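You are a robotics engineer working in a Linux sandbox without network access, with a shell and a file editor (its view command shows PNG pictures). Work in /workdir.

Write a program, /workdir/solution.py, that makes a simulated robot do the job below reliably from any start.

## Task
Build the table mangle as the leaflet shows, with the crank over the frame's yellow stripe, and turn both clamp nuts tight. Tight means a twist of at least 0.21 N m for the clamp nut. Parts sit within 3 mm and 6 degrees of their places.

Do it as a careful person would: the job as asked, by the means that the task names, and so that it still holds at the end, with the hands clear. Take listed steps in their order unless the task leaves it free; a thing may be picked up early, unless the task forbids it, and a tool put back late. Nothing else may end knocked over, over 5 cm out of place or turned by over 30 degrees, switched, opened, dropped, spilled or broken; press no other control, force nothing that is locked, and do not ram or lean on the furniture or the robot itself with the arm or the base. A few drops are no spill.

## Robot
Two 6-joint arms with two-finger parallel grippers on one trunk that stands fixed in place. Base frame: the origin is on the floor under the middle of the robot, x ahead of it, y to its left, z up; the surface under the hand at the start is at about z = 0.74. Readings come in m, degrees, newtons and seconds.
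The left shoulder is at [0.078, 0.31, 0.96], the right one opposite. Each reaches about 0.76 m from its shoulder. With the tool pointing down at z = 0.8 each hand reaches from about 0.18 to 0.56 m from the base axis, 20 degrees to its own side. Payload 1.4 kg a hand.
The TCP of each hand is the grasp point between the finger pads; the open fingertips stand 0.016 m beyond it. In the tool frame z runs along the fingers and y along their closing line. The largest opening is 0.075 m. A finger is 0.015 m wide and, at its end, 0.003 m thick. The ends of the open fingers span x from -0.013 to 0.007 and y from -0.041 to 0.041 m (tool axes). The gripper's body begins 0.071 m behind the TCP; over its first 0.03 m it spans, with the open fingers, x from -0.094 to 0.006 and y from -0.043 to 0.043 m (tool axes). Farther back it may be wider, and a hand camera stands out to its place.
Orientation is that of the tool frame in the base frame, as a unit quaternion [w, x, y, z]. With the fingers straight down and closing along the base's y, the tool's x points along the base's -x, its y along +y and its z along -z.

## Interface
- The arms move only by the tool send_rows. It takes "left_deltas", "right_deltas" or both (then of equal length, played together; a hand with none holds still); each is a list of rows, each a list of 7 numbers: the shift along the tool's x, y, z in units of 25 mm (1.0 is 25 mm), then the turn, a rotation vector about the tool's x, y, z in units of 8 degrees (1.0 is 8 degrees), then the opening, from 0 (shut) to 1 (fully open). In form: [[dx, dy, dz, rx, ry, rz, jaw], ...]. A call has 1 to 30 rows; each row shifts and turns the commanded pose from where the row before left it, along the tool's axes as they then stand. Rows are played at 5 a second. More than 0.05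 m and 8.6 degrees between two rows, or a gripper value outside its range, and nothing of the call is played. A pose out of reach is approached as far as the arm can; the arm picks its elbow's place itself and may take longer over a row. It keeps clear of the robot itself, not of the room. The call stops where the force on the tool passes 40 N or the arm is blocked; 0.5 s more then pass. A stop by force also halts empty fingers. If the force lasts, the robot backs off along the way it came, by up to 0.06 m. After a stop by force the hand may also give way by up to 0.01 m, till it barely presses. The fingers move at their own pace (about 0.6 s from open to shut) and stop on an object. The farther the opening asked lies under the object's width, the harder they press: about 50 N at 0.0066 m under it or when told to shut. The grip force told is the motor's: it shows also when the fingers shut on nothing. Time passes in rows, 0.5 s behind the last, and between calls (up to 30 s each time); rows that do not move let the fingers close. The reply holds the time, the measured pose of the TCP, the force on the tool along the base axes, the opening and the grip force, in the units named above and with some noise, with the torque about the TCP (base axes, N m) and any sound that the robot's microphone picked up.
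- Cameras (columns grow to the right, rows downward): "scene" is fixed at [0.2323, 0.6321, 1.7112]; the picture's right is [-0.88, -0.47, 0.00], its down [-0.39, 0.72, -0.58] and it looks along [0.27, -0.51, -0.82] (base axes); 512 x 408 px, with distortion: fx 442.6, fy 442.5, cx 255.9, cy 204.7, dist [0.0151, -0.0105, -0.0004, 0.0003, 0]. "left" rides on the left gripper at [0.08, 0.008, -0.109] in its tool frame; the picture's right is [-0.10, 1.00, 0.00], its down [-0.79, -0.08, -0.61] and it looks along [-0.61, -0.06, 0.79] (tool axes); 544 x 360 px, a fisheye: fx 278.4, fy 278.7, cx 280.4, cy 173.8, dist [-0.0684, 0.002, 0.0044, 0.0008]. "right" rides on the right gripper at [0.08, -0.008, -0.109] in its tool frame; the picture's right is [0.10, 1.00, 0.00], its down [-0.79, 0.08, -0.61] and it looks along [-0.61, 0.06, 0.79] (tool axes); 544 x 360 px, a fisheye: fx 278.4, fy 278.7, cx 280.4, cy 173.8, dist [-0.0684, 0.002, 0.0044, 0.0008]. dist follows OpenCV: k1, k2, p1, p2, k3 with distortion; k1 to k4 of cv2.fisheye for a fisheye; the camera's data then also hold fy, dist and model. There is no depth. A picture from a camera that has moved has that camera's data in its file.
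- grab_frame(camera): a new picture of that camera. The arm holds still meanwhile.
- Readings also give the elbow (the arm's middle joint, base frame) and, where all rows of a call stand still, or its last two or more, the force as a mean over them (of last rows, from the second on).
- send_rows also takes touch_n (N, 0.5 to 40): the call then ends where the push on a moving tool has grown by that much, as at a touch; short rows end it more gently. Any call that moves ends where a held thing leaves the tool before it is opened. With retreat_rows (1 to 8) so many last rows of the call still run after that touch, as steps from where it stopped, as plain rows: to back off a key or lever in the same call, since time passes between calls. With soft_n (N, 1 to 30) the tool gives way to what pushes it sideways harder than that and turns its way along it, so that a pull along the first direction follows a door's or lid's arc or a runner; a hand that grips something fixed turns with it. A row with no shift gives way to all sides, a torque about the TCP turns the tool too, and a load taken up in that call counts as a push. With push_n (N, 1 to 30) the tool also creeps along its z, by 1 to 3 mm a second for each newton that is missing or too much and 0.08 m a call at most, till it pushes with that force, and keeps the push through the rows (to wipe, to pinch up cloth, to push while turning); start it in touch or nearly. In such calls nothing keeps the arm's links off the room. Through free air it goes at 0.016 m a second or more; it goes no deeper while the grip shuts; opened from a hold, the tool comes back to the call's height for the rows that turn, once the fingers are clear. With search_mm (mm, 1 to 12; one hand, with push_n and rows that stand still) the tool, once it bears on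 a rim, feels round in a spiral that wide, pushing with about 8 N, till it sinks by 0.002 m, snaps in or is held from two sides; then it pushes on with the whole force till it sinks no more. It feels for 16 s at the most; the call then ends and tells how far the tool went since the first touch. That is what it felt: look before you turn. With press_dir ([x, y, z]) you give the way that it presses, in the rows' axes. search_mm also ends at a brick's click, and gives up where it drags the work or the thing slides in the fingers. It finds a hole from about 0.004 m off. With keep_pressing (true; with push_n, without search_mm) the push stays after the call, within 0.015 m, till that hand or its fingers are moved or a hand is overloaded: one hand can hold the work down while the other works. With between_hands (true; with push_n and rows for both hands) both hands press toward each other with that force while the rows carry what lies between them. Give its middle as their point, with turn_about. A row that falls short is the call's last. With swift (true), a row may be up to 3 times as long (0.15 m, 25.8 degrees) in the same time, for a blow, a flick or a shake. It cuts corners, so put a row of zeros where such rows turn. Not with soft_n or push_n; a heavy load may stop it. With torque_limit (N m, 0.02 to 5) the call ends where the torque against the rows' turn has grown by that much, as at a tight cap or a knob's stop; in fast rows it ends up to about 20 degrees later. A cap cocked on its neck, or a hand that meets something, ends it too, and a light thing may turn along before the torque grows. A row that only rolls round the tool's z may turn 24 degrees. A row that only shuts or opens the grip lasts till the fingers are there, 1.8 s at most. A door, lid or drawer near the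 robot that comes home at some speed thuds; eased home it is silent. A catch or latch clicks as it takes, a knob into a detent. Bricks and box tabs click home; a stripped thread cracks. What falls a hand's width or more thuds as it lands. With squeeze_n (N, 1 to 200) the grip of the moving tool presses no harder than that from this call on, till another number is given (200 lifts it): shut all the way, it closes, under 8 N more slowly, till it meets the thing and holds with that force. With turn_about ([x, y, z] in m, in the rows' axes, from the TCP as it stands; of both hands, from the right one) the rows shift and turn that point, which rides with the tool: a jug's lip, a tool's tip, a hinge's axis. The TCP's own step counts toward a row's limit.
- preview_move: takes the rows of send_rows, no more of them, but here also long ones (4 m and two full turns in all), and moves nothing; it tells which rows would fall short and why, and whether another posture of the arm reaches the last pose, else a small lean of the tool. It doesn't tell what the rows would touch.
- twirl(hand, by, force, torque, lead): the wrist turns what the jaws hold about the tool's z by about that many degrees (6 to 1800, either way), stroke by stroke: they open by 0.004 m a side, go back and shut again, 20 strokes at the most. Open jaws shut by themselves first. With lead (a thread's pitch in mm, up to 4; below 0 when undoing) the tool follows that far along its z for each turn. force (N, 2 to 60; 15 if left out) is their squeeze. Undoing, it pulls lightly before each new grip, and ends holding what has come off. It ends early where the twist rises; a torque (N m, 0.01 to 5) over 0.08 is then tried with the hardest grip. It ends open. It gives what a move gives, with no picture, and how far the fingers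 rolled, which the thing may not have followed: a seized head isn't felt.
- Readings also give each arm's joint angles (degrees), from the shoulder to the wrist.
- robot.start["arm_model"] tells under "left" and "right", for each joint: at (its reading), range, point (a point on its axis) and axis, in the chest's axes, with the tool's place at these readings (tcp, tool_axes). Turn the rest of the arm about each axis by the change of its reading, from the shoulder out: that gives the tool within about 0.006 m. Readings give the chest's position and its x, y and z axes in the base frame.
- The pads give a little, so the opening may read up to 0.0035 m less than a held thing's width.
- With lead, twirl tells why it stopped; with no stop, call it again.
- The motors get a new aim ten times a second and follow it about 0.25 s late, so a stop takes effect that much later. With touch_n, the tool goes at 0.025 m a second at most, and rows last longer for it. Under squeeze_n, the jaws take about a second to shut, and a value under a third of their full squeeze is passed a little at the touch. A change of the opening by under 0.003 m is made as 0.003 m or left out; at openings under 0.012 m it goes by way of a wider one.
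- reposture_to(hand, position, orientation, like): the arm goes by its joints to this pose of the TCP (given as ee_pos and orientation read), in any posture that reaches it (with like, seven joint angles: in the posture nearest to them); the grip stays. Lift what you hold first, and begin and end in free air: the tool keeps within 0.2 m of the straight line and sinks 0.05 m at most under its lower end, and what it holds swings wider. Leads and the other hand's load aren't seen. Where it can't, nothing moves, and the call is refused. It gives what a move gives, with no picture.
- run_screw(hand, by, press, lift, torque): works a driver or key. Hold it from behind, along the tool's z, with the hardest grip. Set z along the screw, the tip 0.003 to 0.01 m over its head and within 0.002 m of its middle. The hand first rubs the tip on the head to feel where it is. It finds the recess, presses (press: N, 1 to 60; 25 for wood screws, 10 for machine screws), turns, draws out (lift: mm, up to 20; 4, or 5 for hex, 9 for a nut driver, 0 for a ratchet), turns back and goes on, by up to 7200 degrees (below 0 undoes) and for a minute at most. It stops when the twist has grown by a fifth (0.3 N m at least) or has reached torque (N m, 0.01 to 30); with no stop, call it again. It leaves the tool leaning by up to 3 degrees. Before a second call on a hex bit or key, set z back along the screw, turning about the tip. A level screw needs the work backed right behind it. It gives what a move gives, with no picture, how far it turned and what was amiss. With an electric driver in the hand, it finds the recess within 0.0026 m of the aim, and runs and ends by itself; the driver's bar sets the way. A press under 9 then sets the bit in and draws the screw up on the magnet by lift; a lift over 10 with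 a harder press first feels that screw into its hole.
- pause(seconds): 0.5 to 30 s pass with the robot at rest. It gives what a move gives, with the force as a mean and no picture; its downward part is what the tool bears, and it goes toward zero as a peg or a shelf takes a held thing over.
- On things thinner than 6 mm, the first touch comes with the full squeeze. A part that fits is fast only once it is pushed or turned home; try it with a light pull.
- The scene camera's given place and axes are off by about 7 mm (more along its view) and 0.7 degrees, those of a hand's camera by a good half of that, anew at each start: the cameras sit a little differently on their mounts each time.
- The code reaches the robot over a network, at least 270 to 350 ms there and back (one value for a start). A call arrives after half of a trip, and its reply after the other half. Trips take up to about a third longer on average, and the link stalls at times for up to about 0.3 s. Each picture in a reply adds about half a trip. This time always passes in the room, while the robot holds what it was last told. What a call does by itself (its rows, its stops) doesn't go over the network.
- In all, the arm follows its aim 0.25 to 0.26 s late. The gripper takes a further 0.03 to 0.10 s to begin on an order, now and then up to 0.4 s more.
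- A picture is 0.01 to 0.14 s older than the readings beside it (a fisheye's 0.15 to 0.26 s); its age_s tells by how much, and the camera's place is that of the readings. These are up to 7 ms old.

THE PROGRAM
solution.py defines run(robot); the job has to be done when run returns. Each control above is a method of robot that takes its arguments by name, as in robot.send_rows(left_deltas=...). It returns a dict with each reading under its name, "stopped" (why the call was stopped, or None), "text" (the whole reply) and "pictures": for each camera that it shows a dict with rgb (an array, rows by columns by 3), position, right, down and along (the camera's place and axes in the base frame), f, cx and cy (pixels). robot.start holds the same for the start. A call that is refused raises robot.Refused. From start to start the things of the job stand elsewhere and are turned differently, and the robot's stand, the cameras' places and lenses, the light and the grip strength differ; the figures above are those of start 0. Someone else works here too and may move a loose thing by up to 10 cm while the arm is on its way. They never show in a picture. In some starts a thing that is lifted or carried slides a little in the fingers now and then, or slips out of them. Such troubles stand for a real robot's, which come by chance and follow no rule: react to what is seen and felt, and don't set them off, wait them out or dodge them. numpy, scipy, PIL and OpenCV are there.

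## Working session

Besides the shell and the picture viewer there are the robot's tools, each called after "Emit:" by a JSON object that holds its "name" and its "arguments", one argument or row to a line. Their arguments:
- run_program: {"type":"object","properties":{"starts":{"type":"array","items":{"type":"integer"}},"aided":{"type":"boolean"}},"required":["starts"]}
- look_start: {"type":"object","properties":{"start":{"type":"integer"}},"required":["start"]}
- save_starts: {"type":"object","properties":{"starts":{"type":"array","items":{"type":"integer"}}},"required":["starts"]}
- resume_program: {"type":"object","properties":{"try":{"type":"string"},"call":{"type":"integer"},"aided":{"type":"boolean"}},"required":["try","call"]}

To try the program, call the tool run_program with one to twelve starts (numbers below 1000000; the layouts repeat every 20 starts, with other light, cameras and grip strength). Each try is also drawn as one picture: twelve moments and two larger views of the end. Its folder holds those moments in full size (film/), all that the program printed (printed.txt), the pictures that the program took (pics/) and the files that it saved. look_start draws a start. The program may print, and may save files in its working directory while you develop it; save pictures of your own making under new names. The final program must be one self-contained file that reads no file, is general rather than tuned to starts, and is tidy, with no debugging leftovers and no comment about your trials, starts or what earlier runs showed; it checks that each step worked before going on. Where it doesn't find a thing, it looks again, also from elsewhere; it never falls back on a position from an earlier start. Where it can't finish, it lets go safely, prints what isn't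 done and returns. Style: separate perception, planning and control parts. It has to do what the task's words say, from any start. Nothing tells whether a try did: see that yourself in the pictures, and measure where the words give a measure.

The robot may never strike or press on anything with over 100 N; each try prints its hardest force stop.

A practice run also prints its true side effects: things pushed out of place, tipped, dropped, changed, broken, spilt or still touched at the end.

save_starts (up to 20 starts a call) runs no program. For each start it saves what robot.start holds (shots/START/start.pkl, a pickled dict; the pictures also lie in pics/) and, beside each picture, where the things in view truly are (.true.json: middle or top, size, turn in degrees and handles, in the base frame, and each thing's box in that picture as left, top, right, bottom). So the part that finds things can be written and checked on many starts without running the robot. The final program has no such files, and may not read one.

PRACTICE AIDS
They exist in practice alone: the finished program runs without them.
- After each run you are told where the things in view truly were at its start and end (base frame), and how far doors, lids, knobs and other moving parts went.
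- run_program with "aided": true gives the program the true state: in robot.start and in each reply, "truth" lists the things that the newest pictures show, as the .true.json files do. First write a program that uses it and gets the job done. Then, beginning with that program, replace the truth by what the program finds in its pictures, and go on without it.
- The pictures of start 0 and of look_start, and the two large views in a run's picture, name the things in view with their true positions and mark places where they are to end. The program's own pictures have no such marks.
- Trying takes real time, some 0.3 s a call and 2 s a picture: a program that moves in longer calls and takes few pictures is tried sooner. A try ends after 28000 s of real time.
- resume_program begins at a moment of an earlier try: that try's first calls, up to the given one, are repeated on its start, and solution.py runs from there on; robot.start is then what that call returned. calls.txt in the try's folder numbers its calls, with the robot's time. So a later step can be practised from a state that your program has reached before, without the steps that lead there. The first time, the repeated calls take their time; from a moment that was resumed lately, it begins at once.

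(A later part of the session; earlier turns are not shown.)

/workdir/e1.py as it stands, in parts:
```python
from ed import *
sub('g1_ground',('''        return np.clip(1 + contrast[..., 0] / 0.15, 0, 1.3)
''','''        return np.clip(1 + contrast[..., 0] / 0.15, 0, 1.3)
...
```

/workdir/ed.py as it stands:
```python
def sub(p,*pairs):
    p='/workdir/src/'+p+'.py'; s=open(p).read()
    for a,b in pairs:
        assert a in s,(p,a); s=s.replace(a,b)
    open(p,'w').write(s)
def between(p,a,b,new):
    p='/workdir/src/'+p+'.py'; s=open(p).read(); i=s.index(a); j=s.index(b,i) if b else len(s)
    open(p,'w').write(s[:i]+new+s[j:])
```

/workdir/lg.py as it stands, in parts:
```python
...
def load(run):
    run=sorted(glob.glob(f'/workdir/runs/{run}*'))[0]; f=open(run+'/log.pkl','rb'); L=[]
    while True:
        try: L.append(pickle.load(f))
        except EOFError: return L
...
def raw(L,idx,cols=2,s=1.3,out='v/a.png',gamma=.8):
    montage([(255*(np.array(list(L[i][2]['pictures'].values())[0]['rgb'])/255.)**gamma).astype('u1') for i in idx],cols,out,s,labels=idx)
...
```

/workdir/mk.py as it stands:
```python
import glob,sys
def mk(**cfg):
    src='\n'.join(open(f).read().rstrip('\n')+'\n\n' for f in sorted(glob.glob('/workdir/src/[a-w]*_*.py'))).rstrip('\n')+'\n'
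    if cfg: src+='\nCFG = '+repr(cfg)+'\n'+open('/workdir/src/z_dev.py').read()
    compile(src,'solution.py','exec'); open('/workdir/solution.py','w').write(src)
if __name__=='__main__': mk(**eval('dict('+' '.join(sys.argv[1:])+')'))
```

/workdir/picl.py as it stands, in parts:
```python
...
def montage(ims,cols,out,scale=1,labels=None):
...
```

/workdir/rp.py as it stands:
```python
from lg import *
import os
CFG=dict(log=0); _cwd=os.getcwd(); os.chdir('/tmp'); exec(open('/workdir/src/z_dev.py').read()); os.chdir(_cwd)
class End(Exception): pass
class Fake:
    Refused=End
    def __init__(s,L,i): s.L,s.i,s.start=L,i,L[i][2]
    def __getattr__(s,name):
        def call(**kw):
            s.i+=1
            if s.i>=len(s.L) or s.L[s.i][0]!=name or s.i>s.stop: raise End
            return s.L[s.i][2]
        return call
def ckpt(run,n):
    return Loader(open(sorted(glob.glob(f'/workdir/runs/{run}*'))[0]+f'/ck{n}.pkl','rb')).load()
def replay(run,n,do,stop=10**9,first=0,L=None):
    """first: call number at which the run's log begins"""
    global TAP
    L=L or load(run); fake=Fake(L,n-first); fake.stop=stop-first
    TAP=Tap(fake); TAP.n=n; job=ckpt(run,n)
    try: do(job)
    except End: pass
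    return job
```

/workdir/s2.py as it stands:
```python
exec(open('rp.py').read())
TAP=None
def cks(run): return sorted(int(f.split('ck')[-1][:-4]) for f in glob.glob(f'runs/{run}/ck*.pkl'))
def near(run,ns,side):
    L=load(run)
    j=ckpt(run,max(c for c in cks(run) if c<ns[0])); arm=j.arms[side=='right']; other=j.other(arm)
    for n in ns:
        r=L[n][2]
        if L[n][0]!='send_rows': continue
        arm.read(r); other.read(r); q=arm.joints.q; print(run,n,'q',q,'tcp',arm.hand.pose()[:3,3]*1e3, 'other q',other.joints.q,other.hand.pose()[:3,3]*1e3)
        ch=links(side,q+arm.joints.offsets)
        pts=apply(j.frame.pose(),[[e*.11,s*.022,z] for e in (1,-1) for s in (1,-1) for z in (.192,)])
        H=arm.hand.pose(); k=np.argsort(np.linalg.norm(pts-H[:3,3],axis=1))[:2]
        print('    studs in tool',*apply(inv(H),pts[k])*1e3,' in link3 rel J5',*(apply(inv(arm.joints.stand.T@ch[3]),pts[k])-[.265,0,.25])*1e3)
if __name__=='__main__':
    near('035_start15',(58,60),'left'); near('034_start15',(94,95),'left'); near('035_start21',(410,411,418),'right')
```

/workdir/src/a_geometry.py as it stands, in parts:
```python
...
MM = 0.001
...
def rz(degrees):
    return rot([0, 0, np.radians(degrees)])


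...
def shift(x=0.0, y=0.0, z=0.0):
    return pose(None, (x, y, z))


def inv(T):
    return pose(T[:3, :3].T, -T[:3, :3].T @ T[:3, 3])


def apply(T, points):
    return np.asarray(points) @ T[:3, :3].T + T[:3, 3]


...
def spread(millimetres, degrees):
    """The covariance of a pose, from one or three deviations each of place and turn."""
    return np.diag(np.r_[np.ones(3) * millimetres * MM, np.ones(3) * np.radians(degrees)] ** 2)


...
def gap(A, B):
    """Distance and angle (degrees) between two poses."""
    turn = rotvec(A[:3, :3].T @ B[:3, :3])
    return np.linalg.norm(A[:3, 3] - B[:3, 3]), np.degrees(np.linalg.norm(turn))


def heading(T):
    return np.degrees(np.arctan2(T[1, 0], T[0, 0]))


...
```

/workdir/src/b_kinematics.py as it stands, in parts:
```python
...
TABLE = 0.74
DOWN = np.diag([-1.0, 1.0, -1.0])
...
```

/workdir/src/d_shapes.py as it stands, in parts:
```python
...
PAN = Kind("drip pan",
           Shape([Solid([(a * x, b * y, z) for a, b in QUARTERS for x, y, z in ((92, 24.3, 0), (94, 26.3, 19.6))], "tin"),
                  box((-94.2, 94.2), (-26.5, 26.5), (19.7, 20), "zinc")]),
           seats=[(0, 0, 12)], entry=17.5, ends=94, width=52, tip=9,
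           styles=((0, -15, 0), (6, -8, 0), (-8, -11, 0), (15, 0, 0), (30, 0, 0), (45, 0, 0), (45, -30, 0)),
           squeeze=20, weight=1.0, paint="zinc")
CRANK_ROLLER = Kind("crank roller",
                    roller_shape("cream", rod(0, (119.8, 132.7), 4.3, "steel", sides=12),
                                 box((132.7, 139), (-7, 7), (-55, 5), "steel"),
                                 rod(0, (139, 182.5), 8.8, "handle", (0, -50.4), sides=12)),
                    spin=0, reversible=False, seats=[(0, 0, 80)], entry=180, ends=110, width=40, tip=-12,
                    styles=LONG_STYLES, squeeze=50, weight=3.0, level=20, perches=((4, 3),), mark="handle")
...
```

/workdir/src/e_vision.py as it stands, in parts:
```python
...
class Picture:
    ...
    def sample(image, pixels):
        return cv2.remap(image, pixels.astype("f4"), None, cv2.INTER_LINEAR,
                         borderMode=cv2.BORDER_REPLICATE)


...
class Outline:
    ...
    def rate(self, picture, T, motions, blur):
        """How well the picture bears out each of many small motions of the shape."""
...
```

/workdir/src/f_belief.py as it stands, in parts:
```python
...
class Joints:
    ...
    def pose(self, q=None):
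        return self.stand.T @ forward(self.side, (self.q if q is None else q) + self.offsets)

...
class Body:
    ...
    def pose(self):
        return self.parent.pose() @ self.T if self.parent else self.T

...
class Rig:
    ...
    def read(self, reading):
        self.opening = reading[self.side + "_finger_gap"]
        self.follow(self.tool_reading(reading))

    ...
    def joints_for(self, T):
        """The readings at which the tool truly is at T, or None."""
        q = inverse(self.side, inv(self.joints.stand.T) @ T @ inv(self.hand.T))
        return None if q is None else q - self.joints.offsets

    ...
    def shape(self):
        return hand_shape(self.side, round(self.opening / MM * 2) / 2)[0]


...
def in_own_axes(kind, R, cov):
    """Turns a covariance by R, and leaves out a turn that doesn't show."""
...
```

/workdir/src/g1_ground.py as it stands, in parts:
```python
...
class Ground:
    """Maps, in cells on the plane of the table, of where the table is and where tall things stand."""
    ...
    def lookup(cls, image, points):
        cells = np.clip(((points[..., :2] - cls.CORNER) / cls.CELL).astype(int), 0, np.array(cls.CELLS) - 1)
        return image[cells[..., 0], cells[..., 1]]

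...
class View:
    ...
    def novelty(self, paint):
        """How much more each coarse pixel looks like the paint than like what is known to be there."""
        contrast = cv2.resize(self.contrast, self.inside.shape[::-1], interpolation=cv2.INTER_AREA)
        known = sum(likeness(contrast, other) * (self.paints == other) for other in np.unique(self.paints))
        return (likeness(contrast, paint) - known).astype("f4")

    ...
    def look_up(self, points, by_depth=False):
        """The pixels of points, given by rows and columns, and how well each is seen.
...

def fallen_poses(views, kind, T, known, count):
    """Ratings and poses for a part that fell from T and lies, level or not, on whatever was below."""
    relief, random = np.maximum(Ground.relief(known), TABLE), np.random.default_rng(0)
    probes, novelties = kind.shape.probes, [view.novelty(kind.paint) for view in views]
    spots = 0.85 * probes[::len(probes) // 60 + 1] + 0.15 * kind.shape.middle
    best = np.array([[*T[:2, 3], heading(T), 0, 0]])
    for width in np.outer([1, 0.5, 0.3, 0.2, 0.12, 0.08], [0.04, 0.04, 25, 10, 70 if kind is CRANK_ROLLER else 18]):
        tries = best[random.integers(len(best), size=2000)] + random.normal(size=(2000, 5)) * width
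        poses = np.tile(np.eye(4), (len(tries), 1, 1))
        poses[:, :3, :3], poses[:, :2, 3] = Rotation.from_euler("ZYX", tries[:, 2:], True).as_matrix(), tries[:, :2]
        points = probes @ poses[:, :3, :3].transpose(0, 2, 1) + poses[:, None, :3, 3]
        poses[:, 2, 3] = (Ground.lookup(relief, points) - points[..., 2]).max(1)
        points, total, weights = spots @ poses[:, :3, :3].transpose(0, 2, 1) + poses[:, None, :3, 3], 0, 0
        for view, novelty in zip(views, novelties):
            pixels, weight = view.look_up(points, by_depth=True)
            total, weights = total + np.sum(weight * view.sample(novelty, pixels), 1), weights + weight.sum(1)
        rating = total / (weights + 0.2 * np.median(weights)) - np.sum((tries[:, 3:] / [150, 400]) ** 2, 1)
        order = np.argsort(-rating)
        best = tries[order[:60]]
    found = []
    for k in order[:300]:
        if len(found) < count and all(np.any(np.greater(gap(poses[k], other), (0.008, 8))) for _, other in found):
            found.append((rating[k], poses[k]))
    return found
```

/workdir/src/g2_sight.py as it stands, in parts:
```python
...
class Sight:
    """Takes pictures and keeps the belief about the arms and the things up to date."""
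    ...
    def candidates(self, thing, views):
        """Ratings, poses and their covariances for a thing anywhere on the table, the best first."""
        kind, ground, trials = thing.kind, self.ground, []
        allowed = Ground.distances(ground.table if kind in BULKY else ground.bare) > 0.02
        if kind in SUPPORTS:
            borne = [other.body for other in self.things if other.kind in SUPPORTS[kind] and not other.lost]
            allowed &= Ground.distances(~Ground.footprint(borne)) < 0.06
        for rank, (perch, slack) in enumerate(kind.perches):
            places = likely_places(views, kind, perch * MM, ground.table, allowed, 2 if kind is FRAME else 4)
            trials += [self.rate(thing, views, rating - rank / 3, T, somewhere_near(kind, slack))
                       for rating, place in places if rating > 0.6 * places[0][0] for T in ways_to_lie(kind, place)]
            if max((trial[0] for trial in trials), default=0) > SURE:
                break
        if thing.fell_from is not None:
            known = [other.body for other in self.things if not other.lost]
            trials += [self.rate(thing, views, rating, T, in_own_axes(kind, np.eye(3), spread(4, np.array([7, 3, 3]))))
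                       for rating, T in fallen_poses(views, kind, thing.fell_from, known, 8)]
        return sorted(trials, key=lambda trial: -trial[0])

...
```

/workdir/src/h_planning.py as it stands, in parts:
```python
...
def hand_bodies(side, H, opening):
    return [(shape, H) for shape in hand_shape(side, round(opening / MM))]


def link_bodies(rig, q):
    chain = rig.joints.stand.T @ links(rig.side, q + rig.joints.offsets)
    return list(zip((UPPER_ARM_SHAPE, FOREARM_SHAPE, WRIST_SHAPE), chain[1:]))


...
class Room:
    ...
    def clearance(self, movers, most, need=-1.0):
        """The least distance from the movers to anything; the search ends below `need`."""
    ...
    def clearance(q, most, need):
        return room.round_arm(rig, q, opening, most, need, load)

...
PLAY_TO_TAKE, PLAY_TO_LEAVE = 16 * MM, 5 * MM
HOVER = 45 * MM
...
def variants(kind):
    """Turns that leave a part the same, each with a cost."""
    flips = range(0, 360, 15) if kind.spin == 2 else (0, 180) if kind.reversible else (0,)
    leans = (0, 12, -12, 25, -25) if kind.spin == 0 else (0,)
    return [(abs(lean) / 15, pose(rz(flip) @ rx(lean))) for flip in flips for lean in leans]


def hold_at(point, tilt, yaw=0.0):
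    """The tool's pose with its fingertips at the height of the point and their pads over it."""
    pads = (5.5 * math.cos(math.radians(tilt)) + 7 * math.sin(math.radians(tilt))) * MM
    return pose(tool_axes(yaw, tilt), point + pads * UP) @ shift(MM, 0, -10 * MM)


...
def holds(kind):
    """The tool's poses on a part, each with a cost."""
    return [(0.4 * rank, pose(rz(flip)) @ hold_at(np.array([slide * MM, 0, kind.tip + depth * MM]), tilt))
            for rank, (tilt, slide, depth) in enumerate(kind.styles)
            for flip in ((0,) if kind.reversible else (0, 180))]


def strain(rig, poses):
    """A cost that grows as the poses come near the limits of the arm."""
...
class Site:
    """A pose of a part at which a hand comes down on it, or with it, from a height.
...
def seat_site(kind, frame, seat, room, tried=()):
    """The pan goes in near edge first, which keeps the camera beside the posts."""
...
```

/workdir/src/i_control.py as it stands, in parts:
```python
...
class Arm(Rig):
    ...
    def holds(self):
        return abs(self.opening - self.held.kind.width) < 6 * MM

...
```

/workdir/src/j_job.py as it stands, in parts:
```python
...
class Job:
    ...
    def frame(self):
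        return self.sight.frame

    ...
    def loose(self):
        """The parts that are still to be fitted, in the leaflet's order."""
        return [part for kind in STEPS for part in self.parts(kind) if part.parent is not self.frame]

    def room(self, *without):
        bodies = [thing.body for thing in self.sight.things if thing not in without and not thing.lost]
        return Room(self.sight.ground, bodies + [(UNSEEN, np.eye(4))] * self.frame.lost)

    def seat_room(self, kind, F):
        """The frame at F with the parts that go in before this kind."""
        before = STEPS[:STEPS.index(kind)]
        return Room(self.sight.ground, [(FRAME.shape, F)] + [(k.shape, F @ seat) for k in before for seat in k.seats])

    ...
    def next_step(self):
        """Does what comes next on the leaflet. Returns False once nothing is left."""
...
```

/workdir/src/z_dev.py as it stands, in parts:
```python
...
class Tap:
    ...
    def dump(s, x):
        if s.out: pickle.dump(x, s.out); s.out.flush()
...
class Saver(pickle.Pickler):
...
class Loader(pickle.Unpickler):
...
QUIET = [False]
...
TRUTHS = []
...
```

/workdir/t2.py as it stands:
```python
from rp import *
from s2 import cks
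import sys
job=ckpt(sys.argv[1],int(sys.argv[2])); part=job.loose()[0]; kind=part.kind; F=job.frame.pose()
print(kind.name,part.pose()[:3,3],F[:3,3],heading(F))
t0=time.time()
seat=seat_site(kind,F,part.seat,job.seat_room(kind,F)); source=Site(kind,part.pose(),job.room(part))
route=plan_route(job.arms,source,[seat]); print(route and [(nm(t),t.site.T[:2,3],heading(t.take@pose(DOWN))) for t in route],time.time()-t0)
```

Emit:
{"name": "resume_program", "arguments": {
  "try": "035_start18",
  "call": 144,
  "aided": true
}}

```text
start 18: the program ran to its end; ended at 586 s after 64 calls; force stops 0; side effects: none; picture: runs/036_start18/film.png
truly, at the start (base frame, m): mangle frame middle [0.63, -0.041, 0.836], turned -72.0 degrees; crank roller middle [0.621, 0.178, 0.759], turned 0.0 degrees; pressure roller middle [0.588, 0.267, 0.766], turned 0.0 degrees; drip pan middle [0.56, 0.437, 0.75], turned -3.0 degrees; mangle top bar middle [0.604, -0.301, 0.767], turned -169.0 degrees; bearing block middle [0.44, 0.02, 0.753], turned 74.0 degrees; feed board middle [0.544, -0.469, 0.758], turned 10.0 degrees; rubber spring middle [0.478, -0.144, 0.748], turned -130.0 degrees; bearing block middle [0.482, -0.066, 0.753], turned 177.0 degrees; feed board middle [0.531, -0.395, 0.758], turned 10.0 degrees; rubber spring middle [0.562, -0.222, 0.748], turned -94.0 degrees; clamp nut middle [0.432, 0.132, 0.747], turned 27.0 degrees; clamp nut middle [0.411, -0.209, 0.747], turned 81.0 degrees; ribbed board middle [0.529, -0.385, 0.747], turned -80.0 degrees; roller rest middle [0.588, 0.232, 0.754], turned -90.0 degrees
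truly, at the end (base frame, m): mangle frame middle [0.476, -0.003, 0.836], turned -91.0 degrees; crank roller middle [0.621, 0.178, 0.759], turned 0.0 degrees; pressure roller middle [0.588, 0.267, 0.766], turned 0.0 degrees; drip pan middle [0.482, -0.003, 0.765], turned -89.0 degrees; mangle top bar middle [0.604, -0.301, 0.767], turned -169.0 degrees; bearing block middle [0.427, 0.275, 0.754], turned 90.0 degrees; feed board middle [0.544, -0.469, 0.758], turned 10.0 degrees; rubber spring middle [0.452, 0.375, 0.748], turned -114.0 degrees; feed board middle [0.531, -0.395, 0.758], turned 10.0 degrees; rubber spring middle [0.562, -0.222, 0.748], turned -94.0 degrees; clamp nut middle [0.428, 0.2, 0.747], turned 42.0 degrees; clamp nut middle [0.425, -0.225, 0.747], turned 6.0 degrees; ribbed board middle [0.529, -0.385, 0.747], turned -80.0 degrees
[168 466s] NOTE drip 0.54/0.54?? 14,16,3° BAD
[176 488s] NOTE drip 0.00/0.35?? LOST
[176 488s] SETBACK not found: drip pan
[202 552s] NOTE drip 0.65/0.65? 12,3,-3° BAD
[207 572s] NOTE drip 0.48/0.23? 14,11,4° BAD
[207 572s] SETBACK no way to bring a drip pan
[208 585s] NOTE fitted 0 tight 0
[208 585s] end, cpu 41
```

```bash
cd /workdir && cut -c1-160 runs/036_start18/dev.txt | grep -v "stops so far" | head -20; python - <<'E'
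from lg import *
L=load('036_start18'); idx=[i for i,l in enumerate(L) if l[0]=='grab_frame']; print([i+144 for i in idx])
raw(L,[i for i in idx if i+144<=168][-4:],2,1.2)
E
```

```text
[146 416s]   jaws left 23.0 F 0.1
[146 416s] survey
[156 439s]   spot l frame True sc 0.67 n 443 su 3.3 mo [ 3.6 -4.1 -0.8 -0.4 -0.1 -0.3] err [ 0.5  1.7 -0.1] fr [ 0.5  1.7 -0.1]
[159 446s]   spot r frame True sc 0.49 n 326 su 1.9 / sc 0.50 n 329 su 1.3 err [ 0.5  1.6 -0.1] fr [ 0.5  1.6 -0.1]
[163 455s]   spot r frame True sc 0.45 n 428 su 3.2 mo [-0.5  0.4 -0.4 -0.4  0.3 -0.1] / sc 0.49 n 430 su 4.0 mo [-1.3  0.1  0.2 -0.5  0.6  0.1] err [ 2.8  1.3 
[163 455s] close_ups drip pan
[164 458s] turn_to left drip pan
[166 463s] turn_to left drip pan
[168 466s] stock drip 0.54/0.54?? 14,16,3° BAD
[168 466s] NOTE drip 0.54/0.54?? 14,16,3° BAD
[168 466s] close_ups drip pan
[168 466s] turn_to left drip pan
[170 477s]   spot l frame True sc 0.63 n 1234 su 3.6 mo [ 3.3 -0.7 -0.4  0.4 -0.  -0.2] / sc 0.63 n 1231 su 1.9 err [ 0.9 -0.1 -0.2] fr [ 0.9 -0.1 -0.2]
[170 477s] turn_to left drip pan
[172 481s] close_ups drip pan
[172 481s] turn_to left drip pan
[174 486s] turn_to left drip pan
[176 488s] stock drip 0.00/0.35?? LOST
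[176 488s] NOTE drip 0.00/0.35?? LOST
[176 488s] SETBACK not found: drip pan
[148, 150, 152, 154, 156, 159, 161, 163, 166, 168, 170, 172, 174, 176, 178, 180, 182, 184, 186, 188, 191, 193, 195, 197, 200, 202, 205, 207]
```

View /workdir/v/a.png

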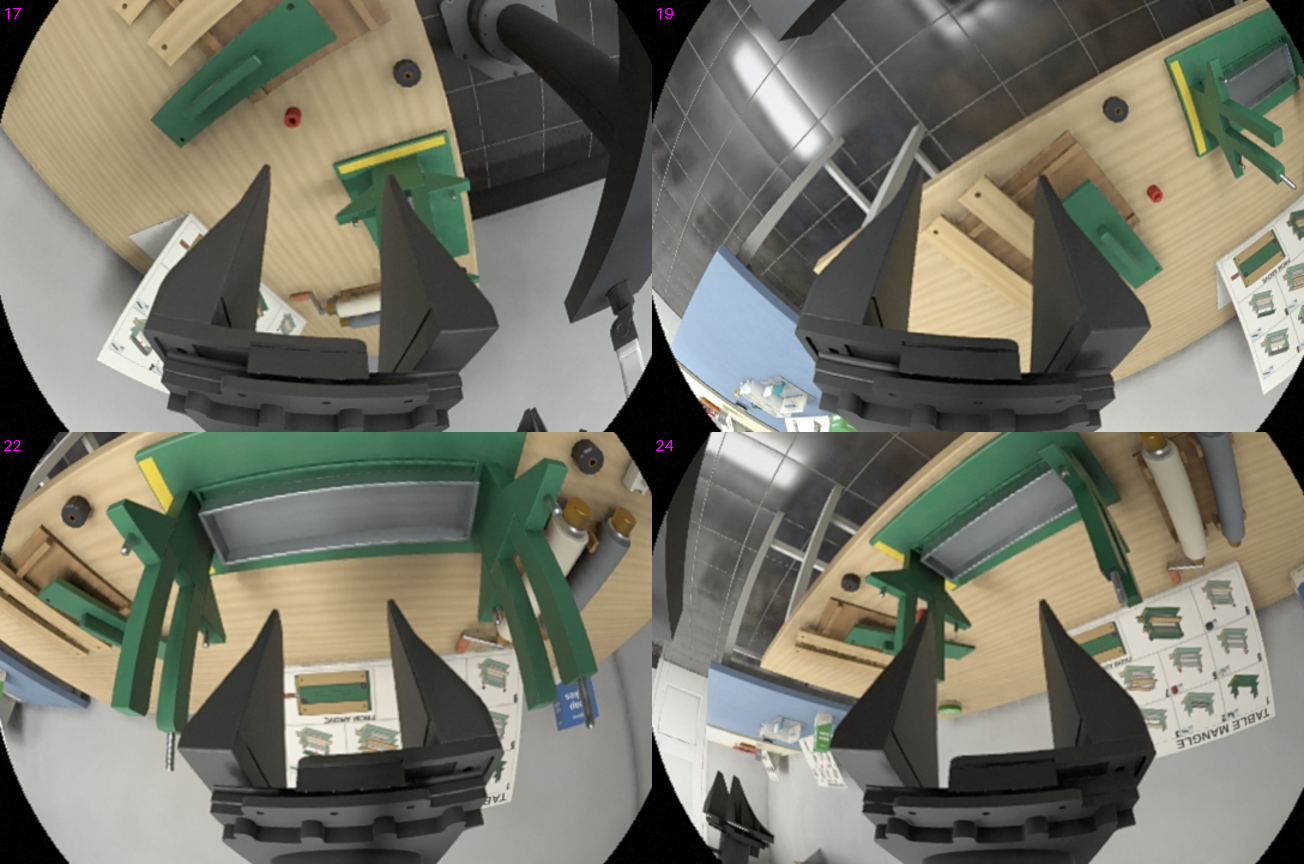

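```bash
cd /workdir && cat > f1.py <<'E'
from rp import *
import rp,sys
exec(open('rp.py').read())
L=load('036_start18'); fake=Fake(L,0); fake.stop=10**9; TAP=Tap(fake); TAP.n=144
job=ckpt('035_start18',144)
class Got(Exception): pass
def grab(self,thing,views):
    global V,TH
    V,TH=views,thing; raise Got
Sight.candidates=grab
try: job.next_step()
except Got: pass
Saver(open('/tmp/f1.pkl','wb')).dump((job,V,TH,[t for t in TRUTHS+TAP.truth if t['name']==TH.kind.name][-1]))
E
python f1.py; cat > f2.py <<'E'
exec(open('rp.py').read())
class TAP: n=0; time=0; truth=None
job,V,TH,t=Loader(open('/tmp/f1.pkl','rb')).load(); s=job.sight; QUIET[0]=True
print(t['centre'],t['yaw'],t['tilt'],'fell',TH.fell_from[:3,3]*1e3,heading(TH.fell_from))
known=[o.body for o in s.things if not o.lost]
def P(T): return f"{(apply(T,TH.kind.shape.middle)-t['centre'])*1e3} {Rotation.from_matrix(T[:3,:3]).as_euler('ZYX',True)}"
t0=time.time(); C=fallen_poses(V,TH.kind,TH.fell_from,known,8); print(time.time()-t0)
for r,T in C:
    r2,T2,_=s.rate(TH,V,r,T,in_own_axes(TH.kind,np.eye(3),spread(4,np.array([7,3,3])))); print(f'{r:.2f}',P(T),f'-> {r2:.2f}',P(T2))
montage([np.clip(128+127*v.novelty(TH.kind.paint),0,255).astype('u1')[...,None].repeat(3,2) for v in V[-4:]],2,'v/a.png',3)
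E
python f2.py
```

```text
Traceback (most recent call last):
  File "/workdir/f1.py", line 11, in <module>
    try: job.next_step()
         ~~~~~~~~~~~~~^^
  File "/workdir/src/j_job.py", line 567, in next_step
    self.empty_hands()
    ~~~~~~~~~~~~~~~~^^
  File "/workdir/src/j_job.py", line 563, in empty_hands
    self.drive.set_jaws({arm: arm.opening + PLAY_TO_TAKE})
    ~~~~~~~~~~~~~~~~~~~^^^^^^^^^^^^^^^^^^^^^^^^^^^^^^^^^^^
  File "<string>", line 61, in <lambda>
  File "<string>", line 152, in _
  File "<string>", line 61, in <lambda>
  File "<string>", line 153, in _
  File "<string>", line 40, in say
AttributeError: 'NoneType' object has no attribute 'n'
Traceback (most recent call last):
  File "/workdir/f2.py", line 3, in <module>
    job,V,TH,t=Loader(open('/tmp/f1.pkl','rb')).load(); s=job.sight; QUIET[0]=True
                      ~~~~^^^^^^^^^^^^^^^^^^^^
FileNotFoundError: [Errno 2] No such file or directory: '/tmp/f1.pkl'
```

View /workdir/v/a.png

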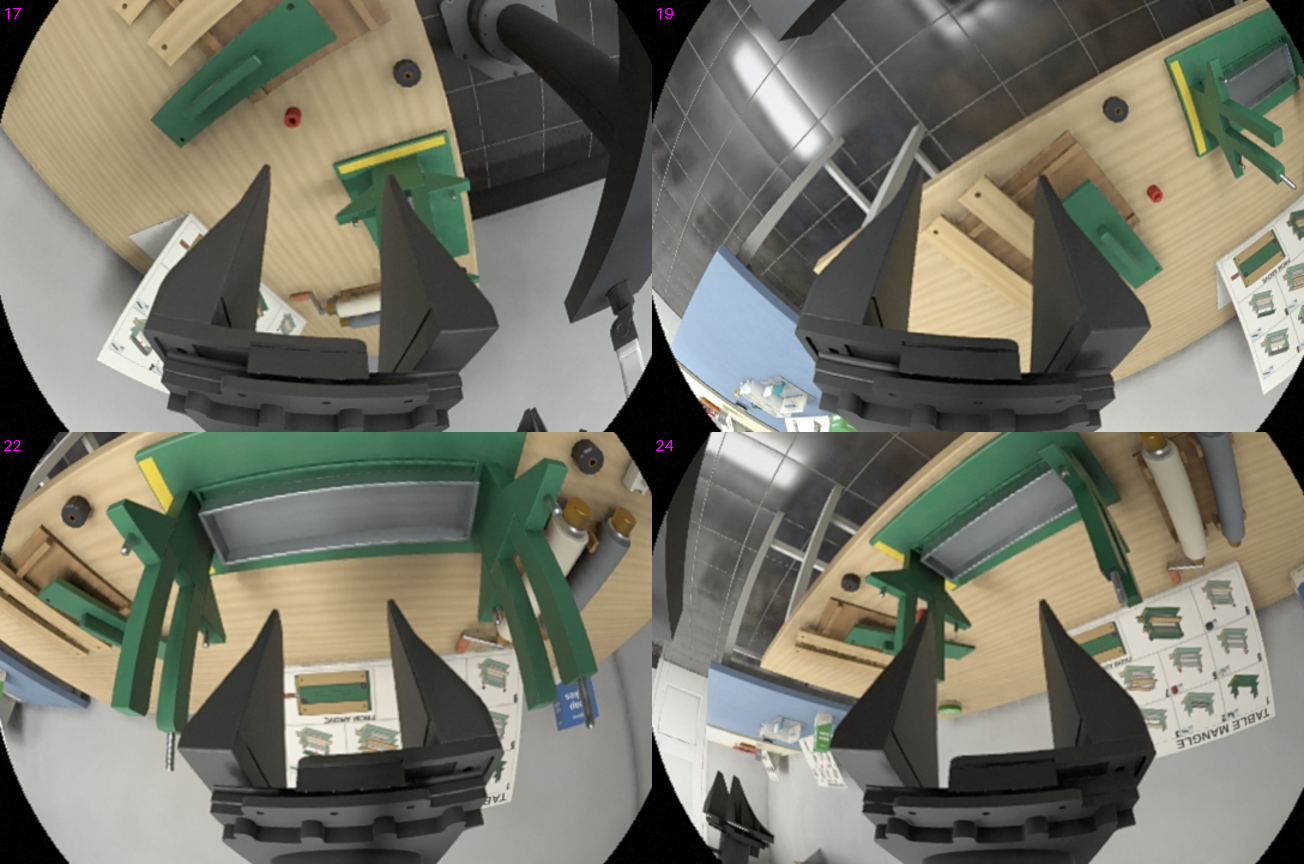

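```bash
cd /workdir && sed -i '1,2d' f1.py && python f1.py && python f2.py
```

```text
[0.482, -0.003, 0.765] -89.0 6 fell [476.9   0.3 781.1] 89.49994610299221
1.007190465927124
0.53 [-12.6  -3.1  24.3] [100.4  -9.3  31.9] -> 0.22 [-3.8 -4.7 23.3] [102.   -9.8  41.3]
0.52 [-5.3  5.1 13. ] [92.8 -2.8 34.8] -> 0.54 [-4.1  5.4 14.3] [90.6  0.6 18.2]
0.52 [-8.2  0.7 21.9] [102.3  -3.7  42.3] -> 0.43 [ 1.5  2.4 21. ] [100.8 -10.9  48.1]
0.52 [-2.7  6.3 13.1] [90.4  0.5 27.9] -> 0.45 [-4.2  5.2 13.9] [89.9  1.5 17.2]
0.52 [-7.1 -1.2 18. ] [96.4 -5.2 32. ] -> 0.31 [ 1.1  4.5 17. ] [92.8 -1.7 41.9]
0.52 [-12.    2.1  17.7] [94.  -4.8 41.7] -> 0.41 [-0.3  4.8 16.3] [94.1 -3.3 53.1]
```

```bash
cd /workdir && python - <<'E'
from ed import *
between('g1_ground','def fallen_poses',None,'''def fallen_poses(views, kind, T, known, count):
    """Poses for a part that fell from T and lies, level or not, on whatever was below."""
    relief, random = np.maximum(Ground.relief(known), TABLE), np.random.default_rng(0)
    body = next(solid for solid in kind.shape.solids if solid.paint == kind.paint).points
    spots = random.uniform(body.min(0), body.max(0), (150, 3))
    novelties, best = [view.novelty(kind.paint) for view in views], np.array([[*T[:2, 3], heading(T), 0, 0]])
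    for width in np.outer([1, 0.5, 0.3, 0.2, 0.12, 0.08], [0.04, 0.04, 25, 10, 70 if kind is CRANK_ROLLER else 18]):
        tries = best[random.integers(len(best), size=2000)] + random.normal(size=(2000, 5)) * width
        turns = Rotation.from_euler("ZYX", tries[:, 2:], True).as_matrix()
        places = np.c_[tries[:, :2], np.zeros(len(tries))]
        points = kind.shape.probes @ turns.transpose(0, 2, 1) + places[:, None]
        places[:, 2] = (Ground.lookup(relief, points) - points[..., 2]).max(1)
        points, explained = spots @ turns.transpose(0, 2, 1) + places[:, None], 0
        for view, novelty in zip(views, novelties):
            pixels, weight = view.look_up(points, by_depth=True)
            spread_out = pixels - pixels.mean(1, keepdims=True)
            area = np.sqrt(np.abs(np.linalg.det(spread_out.transpose(0, 2, 1) @ spread_out)))
            explained = explained + area * np.mean((weight > 0) * view.sample(novelty, pixels), 1)
        order = np.argsort(-explained / np.abs(explained).max() + 2 * places[:, 2])
        best = tries[order[:60]]
    poses = []
    for k in order[:300]:
        T = pose(turns[k], places[k])
        poses += [T] if all(np.any(np.greater(gap(T, other), (0.006, 6))) for other in poses) else []
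    return poses[:count]
''')
sub('g2_sight',('''            trials += [self.rate(thing, views, rating, T, in_own_axes(kind, np.eye(3), spread(4, np.array([7, 3, 3]))))
                       for rating, T in fallen''','''            trials += [self.rate(thing, views, 0.5, T, in_own_axes(kind, np.eye(3), spread(4, np.array([7, 3, 3]))))
                       for T in fallen'''))
s=open('f2.py').read().replace('for r,T in C:','r=.5\nfor T in C:'); open('f2.py','w').write(s)
E
python f2.py
```

```text
[0.482, -0.003, 0.765] -89.0 6 fell [476.9   0.3 781.1] 89.49994610299221
2.9671242237091064
0.50 [0.6 1.2 2.9] [ 92.7  -0.3 -14.8] -> 0.66 [-0.1  0.6  3.2] [90.9  0.3 -5.6]
0.50 [0.4 2.3 5.2] [ 94.3   0.4 -21. ] -> 0.64 [-0.3  0.8  5.8] [91.1  0.  -4.4]
0.50 [ 1.9 -0.5  0.1] [91.7 -0.  -8.7] -> 0.65 [-0.1  0.5  0.2] [90.8  0.3 -5.6]
0.50 [-2.8 -2.   9.3] [ 92.3   2.9 -21.5] -> 0.72 [ 0.4  0.3 10. ] [91.4 -0.4 -4.4]
0.50 [1.  0.  7.9] [ 92.    0.5 -29.4] -> 0.51 [ 7.9 -2.   8.5] [ 93.5  -3.2 -21.1]
0.50 [-3.7  1.2  7. ] [ 88.5   3.2 -13.3] -> 0.73 [0.3 0.9 7.2] [90.9  0.2 -5.6]
```

View /workdir/v/a.png

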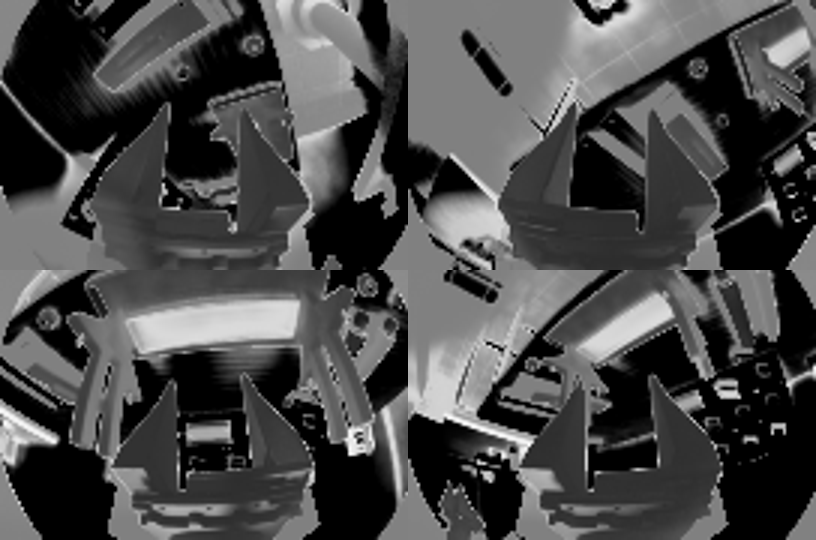

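```bash
cd /workdir && python mk.py "ck='/workdir/runs/035_start18/ck144.pkl', do='[quiet(job) for _ in range(2)]'"
```

```text
(no output)
```

Emit:
{"name": "resume_program", "arguments": {
  "try": "035_start18",
  "call": 144,
  "aided": true
}}

```text
start 18: the program ran to its end; ended at 506 s after 30 calls; force stops 0; side effects: none; picture: runs/037_start18/film.png
truly, at the start (base frame, m): mangle frame middle [0.63, -0.041, 0.836], turned -72.0 degrees; crank roller middle [0.621, 0.178, 0.759], turned 0.0 degrees; pressure roller middle [0.588, 0.267, 0.766], turned 0.0 degrees; drip pan middle [0.56, 0.437, 0.75], turned -3.0 degrees; mangle top bar middle [0.604, -0.301, 0.767], turned -169.0 degrees; bearing block middle [0.44, 0.02, 0.753], turned 74.0 degrees; feed board middle [0.544, -0.469, 0.758], turned 10.0 degrees; rubber spring middle [0.478, -0.144, 0.748], turned -130.0 degrees; bearing block middle [0.482, -0.066, 0.753], turned 177.0 degrees; feed board middle [0.531, -0.395, 0.758], turned 10.0 degrees; rubber spring middle [0.562, -0.222, 0.748], turned -94.0 degrees; clamp nut middle [0.432, 0.132, 0.747], turned 27.0 degrees; clamp nut middle [0.411, -0.209, 0.747], turned 81.0 degrees; ribbed board middle [0.529, -0.385, 0.747], turned -80.0 degrees; roller rest middle [0.588, 0.232, 0.754], turned -90.0 degrees
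truly, at the end (base frame, m): mangle frame middle [0.476, -0.003, 0.836], turned -91.0 degrees; crank roller middle [0.621, 0.178, 0.759], turned 0.0 degrees; pressure roller middle [0.588, 0.267, 0.766], turned 0.0 degrees; drip pan middle [0.474, -0.003, 0.764], turned -91.0 degrees; mangle top bar middle [0.604, -0.301, 0.767], turned -169.0 degrees; bearing block middle [0.427, 0.275, 0.754], turned 90.0 degrees; feed board middle [0.544, -0.469, 0.758], turned 10.0 degrees; rubber spring middle [0.452, 0.375, 0.748], turned -114.0 degrees; bearing block middle [0.427, 0.451, 0.754], turned -89.0 degrees; feed board middle [0.531, -0.395, 0.758], turned 10.0 degrees; rubber spring middle [0.562, -0.222, 0.748], turned -94.0 degrees; clamp nut middle [0.428, 0.2, 0.747], turned 42.0 degrees; clamp nut middle [0.425, -0.225, 0.747], turned 6.0 degrees; ribbed board middle [0.529, -0.385, 0.747], turned -80.0 degrees
[173 490s] SETBACK no way to bring a drip pan
[173 490s] SETBACK no way to bring a drip pan
[174 506s] NOTE fitted 0 tight 0
[174 506s] end, cpu 24
```

```bash
cd /workdir && cut -c1-170 runs/037_start18/dev.txt | grep -v "stops so far: 1$" | tail -14; cat > t5.py <<'E'
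exec(open('rp.py').read())
L=load('037_start18')
for i,l in enumerate(L):
    t=[t for t in l[2].get('truth') or [] if t['name']=='drip pan']
    if t and l[0]=='grab_frame': print(i+144,t[0]['centre'],t[0]['tilt'],end='; ')
job=ckpt('037_start18',173); part=job.loose()[0]; print('\n',apply(inv(job.frame.pose()),part.pose()[:3,3])*1e3, job.frame.pose()[:3,3])
F=job.frame.pose(); seat=seat_site(PAN,F,part.seat,job.seat_room(PAN,F)); src=Site(PAN,part.pose(),job.room(part),needs=seat.needs)
for rig in job.arms:
    for k,(c,hold) in enumerate(holds(part.kind)):
        for _,turn in variants(part.kind):
            H=part.pose()@turn@hold; q=rig.joints_for(H); st=strain(rig,[shift(z=HOVER)@H,H])
            if st<1e9:
                hands,cams=zip(*(hand_bodies(rig.side,shift(z=h)@H,part.kind.width+PLAY_TO_TAKE) for h in (0,.022,.045)))
                print('  ',rig.side,part.kind.styles[k],round(heading(H@pose(DOWN))),f'strain {st:.1f}',*[f'{src.room.clearance(m,.05)*1e3:.0f}' for m in(hands,cams,link_bodies(rig,q)[1:])],'seat',seat.best(rig,k)[0])
E
python t5.py; cat p4.py | head -30
```

```text
[168 468s]   spot l frame True sc 0.65 n 534 su 3.1 mo [ 4.1  0.8  0.9  0.1 -0.1 -0.2] err [ 0.9  1.4 -0.1] fr [ 0.9  1.4 -0.1]
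[168 468s] stock drip 0.62/0.40? 2,1
[168 468s] close_ups drip pan
[169 481s] turn_to right drip pan
[171 487s] turn_to right drip pan
[173 490s] stock drip 0.67/0.33? 1,1
[173 490s] ===== fit_part drip pan
[173 490s]   offset [2.7 4.4] ends [ 0.4 -2.7  4.4] [ 0.4 -2.6  2.8]
[173 490s] SETBACK no way to bring a drip pan
[173 490s] ===== fit_part drip pan
[173 490s]   offset [2.7 4.4] ends [ 0.4 -2.7  4.4] [ 0.4 -2.6  2.8]
[173 490s] SETBACK no way to bring a drip pan
[174 506s] NOTE fitted 0 tight 0
[174 506s] end, cpu 24
148 [0.474, -0.003, 0.764] 6; 150 [0.474, -0.003, 0.764] 6; 152 [0.474, -0.003, 0.764] 6; 154 [0.474, -0.003, 0.764] 6; 156 [0.474, -0.003, 0.764] 6; 159 [0.474, -0.003, 0.764] 6; 161 [0.474, -0.003, 0.764] 6; 163 [0.474, -0.003, 0.764] 6; 166 [0.474, -0.003, 0.764] 6; 168 [0.474, -0.003, 0.764] 6; 171 [0.474, -0.003, 0.764] 6; 173 [0.474, -0.003, 0.764] 6; 
 [ 0.4 -2.7 15.6] [ 0.5 -0.   0.7]
   left (15, 0, 0) -89 strain 8.2 5 -9 32 seat inf
   left (30, 0, 0) -88 strain 0.4 4 -5 10 seat inf
   left (45, 0, 0) -86 strain 0.2 -9 -5 -8 seat inf
   left (45, -30, 0) -86 strain 0.2 -27 -6 -8 seat inf
   right (15, 0, 0) 88 strain 8.4 5 -9 43 seat inf
   right (30, 0, 0) 87 strain 0.4 5 -6 13 seat inf
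   right (45, 0, 0) 85 strain 0.2 -22 -5 -16 seat inf
   right (45, -30, 0) 85 strain 0.3 -28 -7 -21 seat inf
exec(open('rp.py').read())
TAP=None
run='034_start13'
ns=sorted(int(f.split('ck')[-1][:-4]) for f in glob.glob(f'runs/{run}/ck*.pkl'))
j=ckpt(run,ns[-1]); F=j.frame.pose()
for kind in STEPS:
  for part in j.parts(kind):
    room=j.seat_room(kind,F); seat=seat_site(kind,F,part.seat,room); src=Site(kind,part.pose(),room,needs=seat.needs)
    r=plan_route(j.arms,src,[seat]); print(kind.name,r and [nm(t) for t in r])
```

```bash
cd /workdir && python - <<'E'
from ed import *
sub('d_shapes',('''           styles=((0, -15, 0), (6, -8, 0), (-8, -11, 0), (15, 0, 0), (30, 0, 0), (45, 0, 0), (45, -30, 0)),
''','''           styles=((0, -15, 0), (6, -8, 0), (-8, -11, 0), (15, 0, 0), (30, 0, 0), (45, 0, 0), (45, -30, 0),
                   (30, 44, 0), (38, 52, 0)),
'''))
sub('h_planning',('''    """The tool's poses on a part, each with a cost."""
    return [(0.4 * rank, pose(rz(flip)) @ hold_at(np.array([slide * MM, 0, kind.tip + depth * MM]), tilt))
''','''    """The tool's poses on a part, each with a cost. One far from the middle is a last resort."""
    return [(0.4 * rank + 10 * (slide > 40), pose(rz(flip)) @ hold_at(np.array([slide * MM, 0, kind.tip + depth * MM]), tilt))
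'''))
E
python t5.py | tail -12
```

```text
   left (15, 0, 0) -89 strain 8.2 5 -9 32 seat inf
   left (30, 0, 0) -88 strain 0.4 4 -5 10 seat inf
   left (45, 0, 0) -86 strain 0.2 -9 -5 -8 seat inf
   left (45, -30, 0) -86 strain 0.2 -27 -6 -8 seat inf
   left (30, 44, 0) -88 strain 0.9 5 -4 26 seat inf
   left (38, 52, 0) -87 strain 0.3 4 -3 15 seat inf
   right (15, 0, 0) 88 strain 8.4 5 -9 43 seat inf
   right (30, 0, 0) 87 strain 0.4 5 -6 13 seat inf
   right (45, 0, 0) 85 strain 0.2 -22 -5 -16 seat inf
   right (45, -30, 0) 85 strain 0.3 -28 -7 -21 seat inf
   right (30, 44, 0) 87 strain 0.9 5 -6 34 seat inf
   right (38, 52, 0) 86 strain 0.3 5 -5 19 seat inf
```

```bash
cd /workdir && cat > t6.py <<'E'
exec(open('rp.py').read())
TAP=None
job=ckpt('037_start18',173); part=job.loose()[0]; room=job.room(part); rig=job.arms[0]
for tilt in (18,24,30,36,44):
    row=[]
    for slide in (30,40,50,60,70):
        best=None
        for _,turn in variants(PAN):
            H=part.pose()@turn@hold_at(np.array([slide*MM,0,PAN.tip]),tilt); q=rig.joints_for(H); st=strain(rig,[shift(z=HOVER)@H,H])
            if st<1e9:
                hands,cams=zip(*(hand_bodies(rig.side,shift(z=h)@H,PAN.width+PLAY_TO_TAKE) for h in (0,.022,.045)))
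                best=f'{st:.1f}:'+'/'.join(f'{room.clearance(m,.05)*1e3:.0f}' for m in(hands,cams,link_bodies(rig,q)[1:]))
        row.append(f'{best}'.ljust(16))
    print(tilt,*row)
E
python t6.py
```

```text
18 None             None             None             None             None            
24 2.2:4/-8/31      5.2:4/-1/33      None             None             None            
30 0.5:4/-9/20      0.8:4/-7/24      1.2:5/2/30       2.0:1/10/34      4.7:-5/17/31    
36 0.3:4/-8/6       0.3:5/-9/11      0.4:4/-4/18      0.5:5/5/25       0.7:3/13/32     
44 0.2:5/-7/-12     0.2:4/-7/-5      0.2:4/-7/2       0.2:4/2/9        0.2:5/11/14     
```

```bash
cd /workdir && sed -i 's/(30, 44, 0), (38, 52, 0)/(34, 62, 0), (42, 69, 0)/' src/d_shapes.py && python t2.py 037_start18 173 2>&1 | tail -1; python mk.py "ck='/workdir/runs/037_start18/ck173.pkl', do='[quiet(job) for _ in range(2)]'"
```

```text
[('right (42, 69, 0) cost 15.5', array([ 0.5, -0. ]), np.float64(85.24671574208048))] 0.3370480537414551
```

Emit:
{"name": "resume_program", "arguments": {
  "try": "037_start18",
  "call": 173,
  "aided": true
}}

```text
start 18: the program ran to its end; ended at 856 s after 117 calls; force stops 0; side effects: none; picture: runs/038_start18/film.png
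truly, at the start (base frame, m): mangle frame middle [0.63, -0.041, 0.836], turned -72.0 degrees; crank roller middle [0.621, 0.178, 0.759], turned 0.0 degrees; pressure roller middle [0.588, 0.267, 0.766], turned 0.0 degrees; drip pan middle [0.56, 0.437, 0.75], turned -3.0 degrees; mangle top bar middle [0.604, -0.301, 0.767], turned -169.0 degrees; bearing block middle [0.44, 0.02, 0.753], turned 74.0 degrees; feed board middle [0.544, -0.469, 0.758], turned 10.0 degrees; rubber spring middle [0.478, -0.144, 0.748], turned -130.0 degrees; bearing block middle [0.482, -0.066, 0.753], turned 177.0 degrees; feed board middle [0.531, -0.395, 0.758], turned 10.0 degrees; rubber spring middle [0.562, -0.222, 0.748], turned -94.0 degrees; clamp nut middle [0.432, 0.132, 0.747], turned 27.0 degrees; clamp nut middle [0.411, -0.209, 0.747], turned 81.0 degrees; ribbed board middle [0.529, -0.385, 0.747], turned -80.0 degrees; roller rest middle [0.588, 0.232, 0.754], turned -90.0 degrees
truly, at the end (base frame, m): mangle frame middle [0.476, -0.003, 0.836], turned -91.0 degrees; crank roller middle [0.503, 0.437, 0.758], turned -59.0 degrees; pressure roller middle [0.588, 0.267, 0.766], turned 0.0 degrees; drip pan middle [0.476, -0.003, 0.762], turned -91.0 degrees; mangle top bar middle [0.604, -0.301, 0.767], turned -169.0 degrees; bearing block middle [0.427, 0.275, 0.754], turned 90.0 degrees; feed board middle [0.544, -0.469, 0.758], turned 10.0 degrees; rubber spring middle [0.452, 0.375, 0.748], turned -114.0 degrees; bearing block middle [0.427, 0.451, 0.754], turned -89.0 degrees; feed board middle [0.531, -0.395, 0.758], turned 10.0 degrees; rubber spring middle [0.562, -0.222, 0.748], turned -94.0 degrees; clamp nut middle [0.428, 0.2, 0.747], turned 42.0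 degrees; clamp nut middle [0.425, -0.225, 0.747], turned 6.0 degrees; ribbed board middle [0.529, -0.385, 0.747], turned -80.0 degrees
[279 823s] SETBACK a crank roller doesn't go in
[290 856s] NOTE fitted 1 tight 0
[290 856s] end, cpu 12
```

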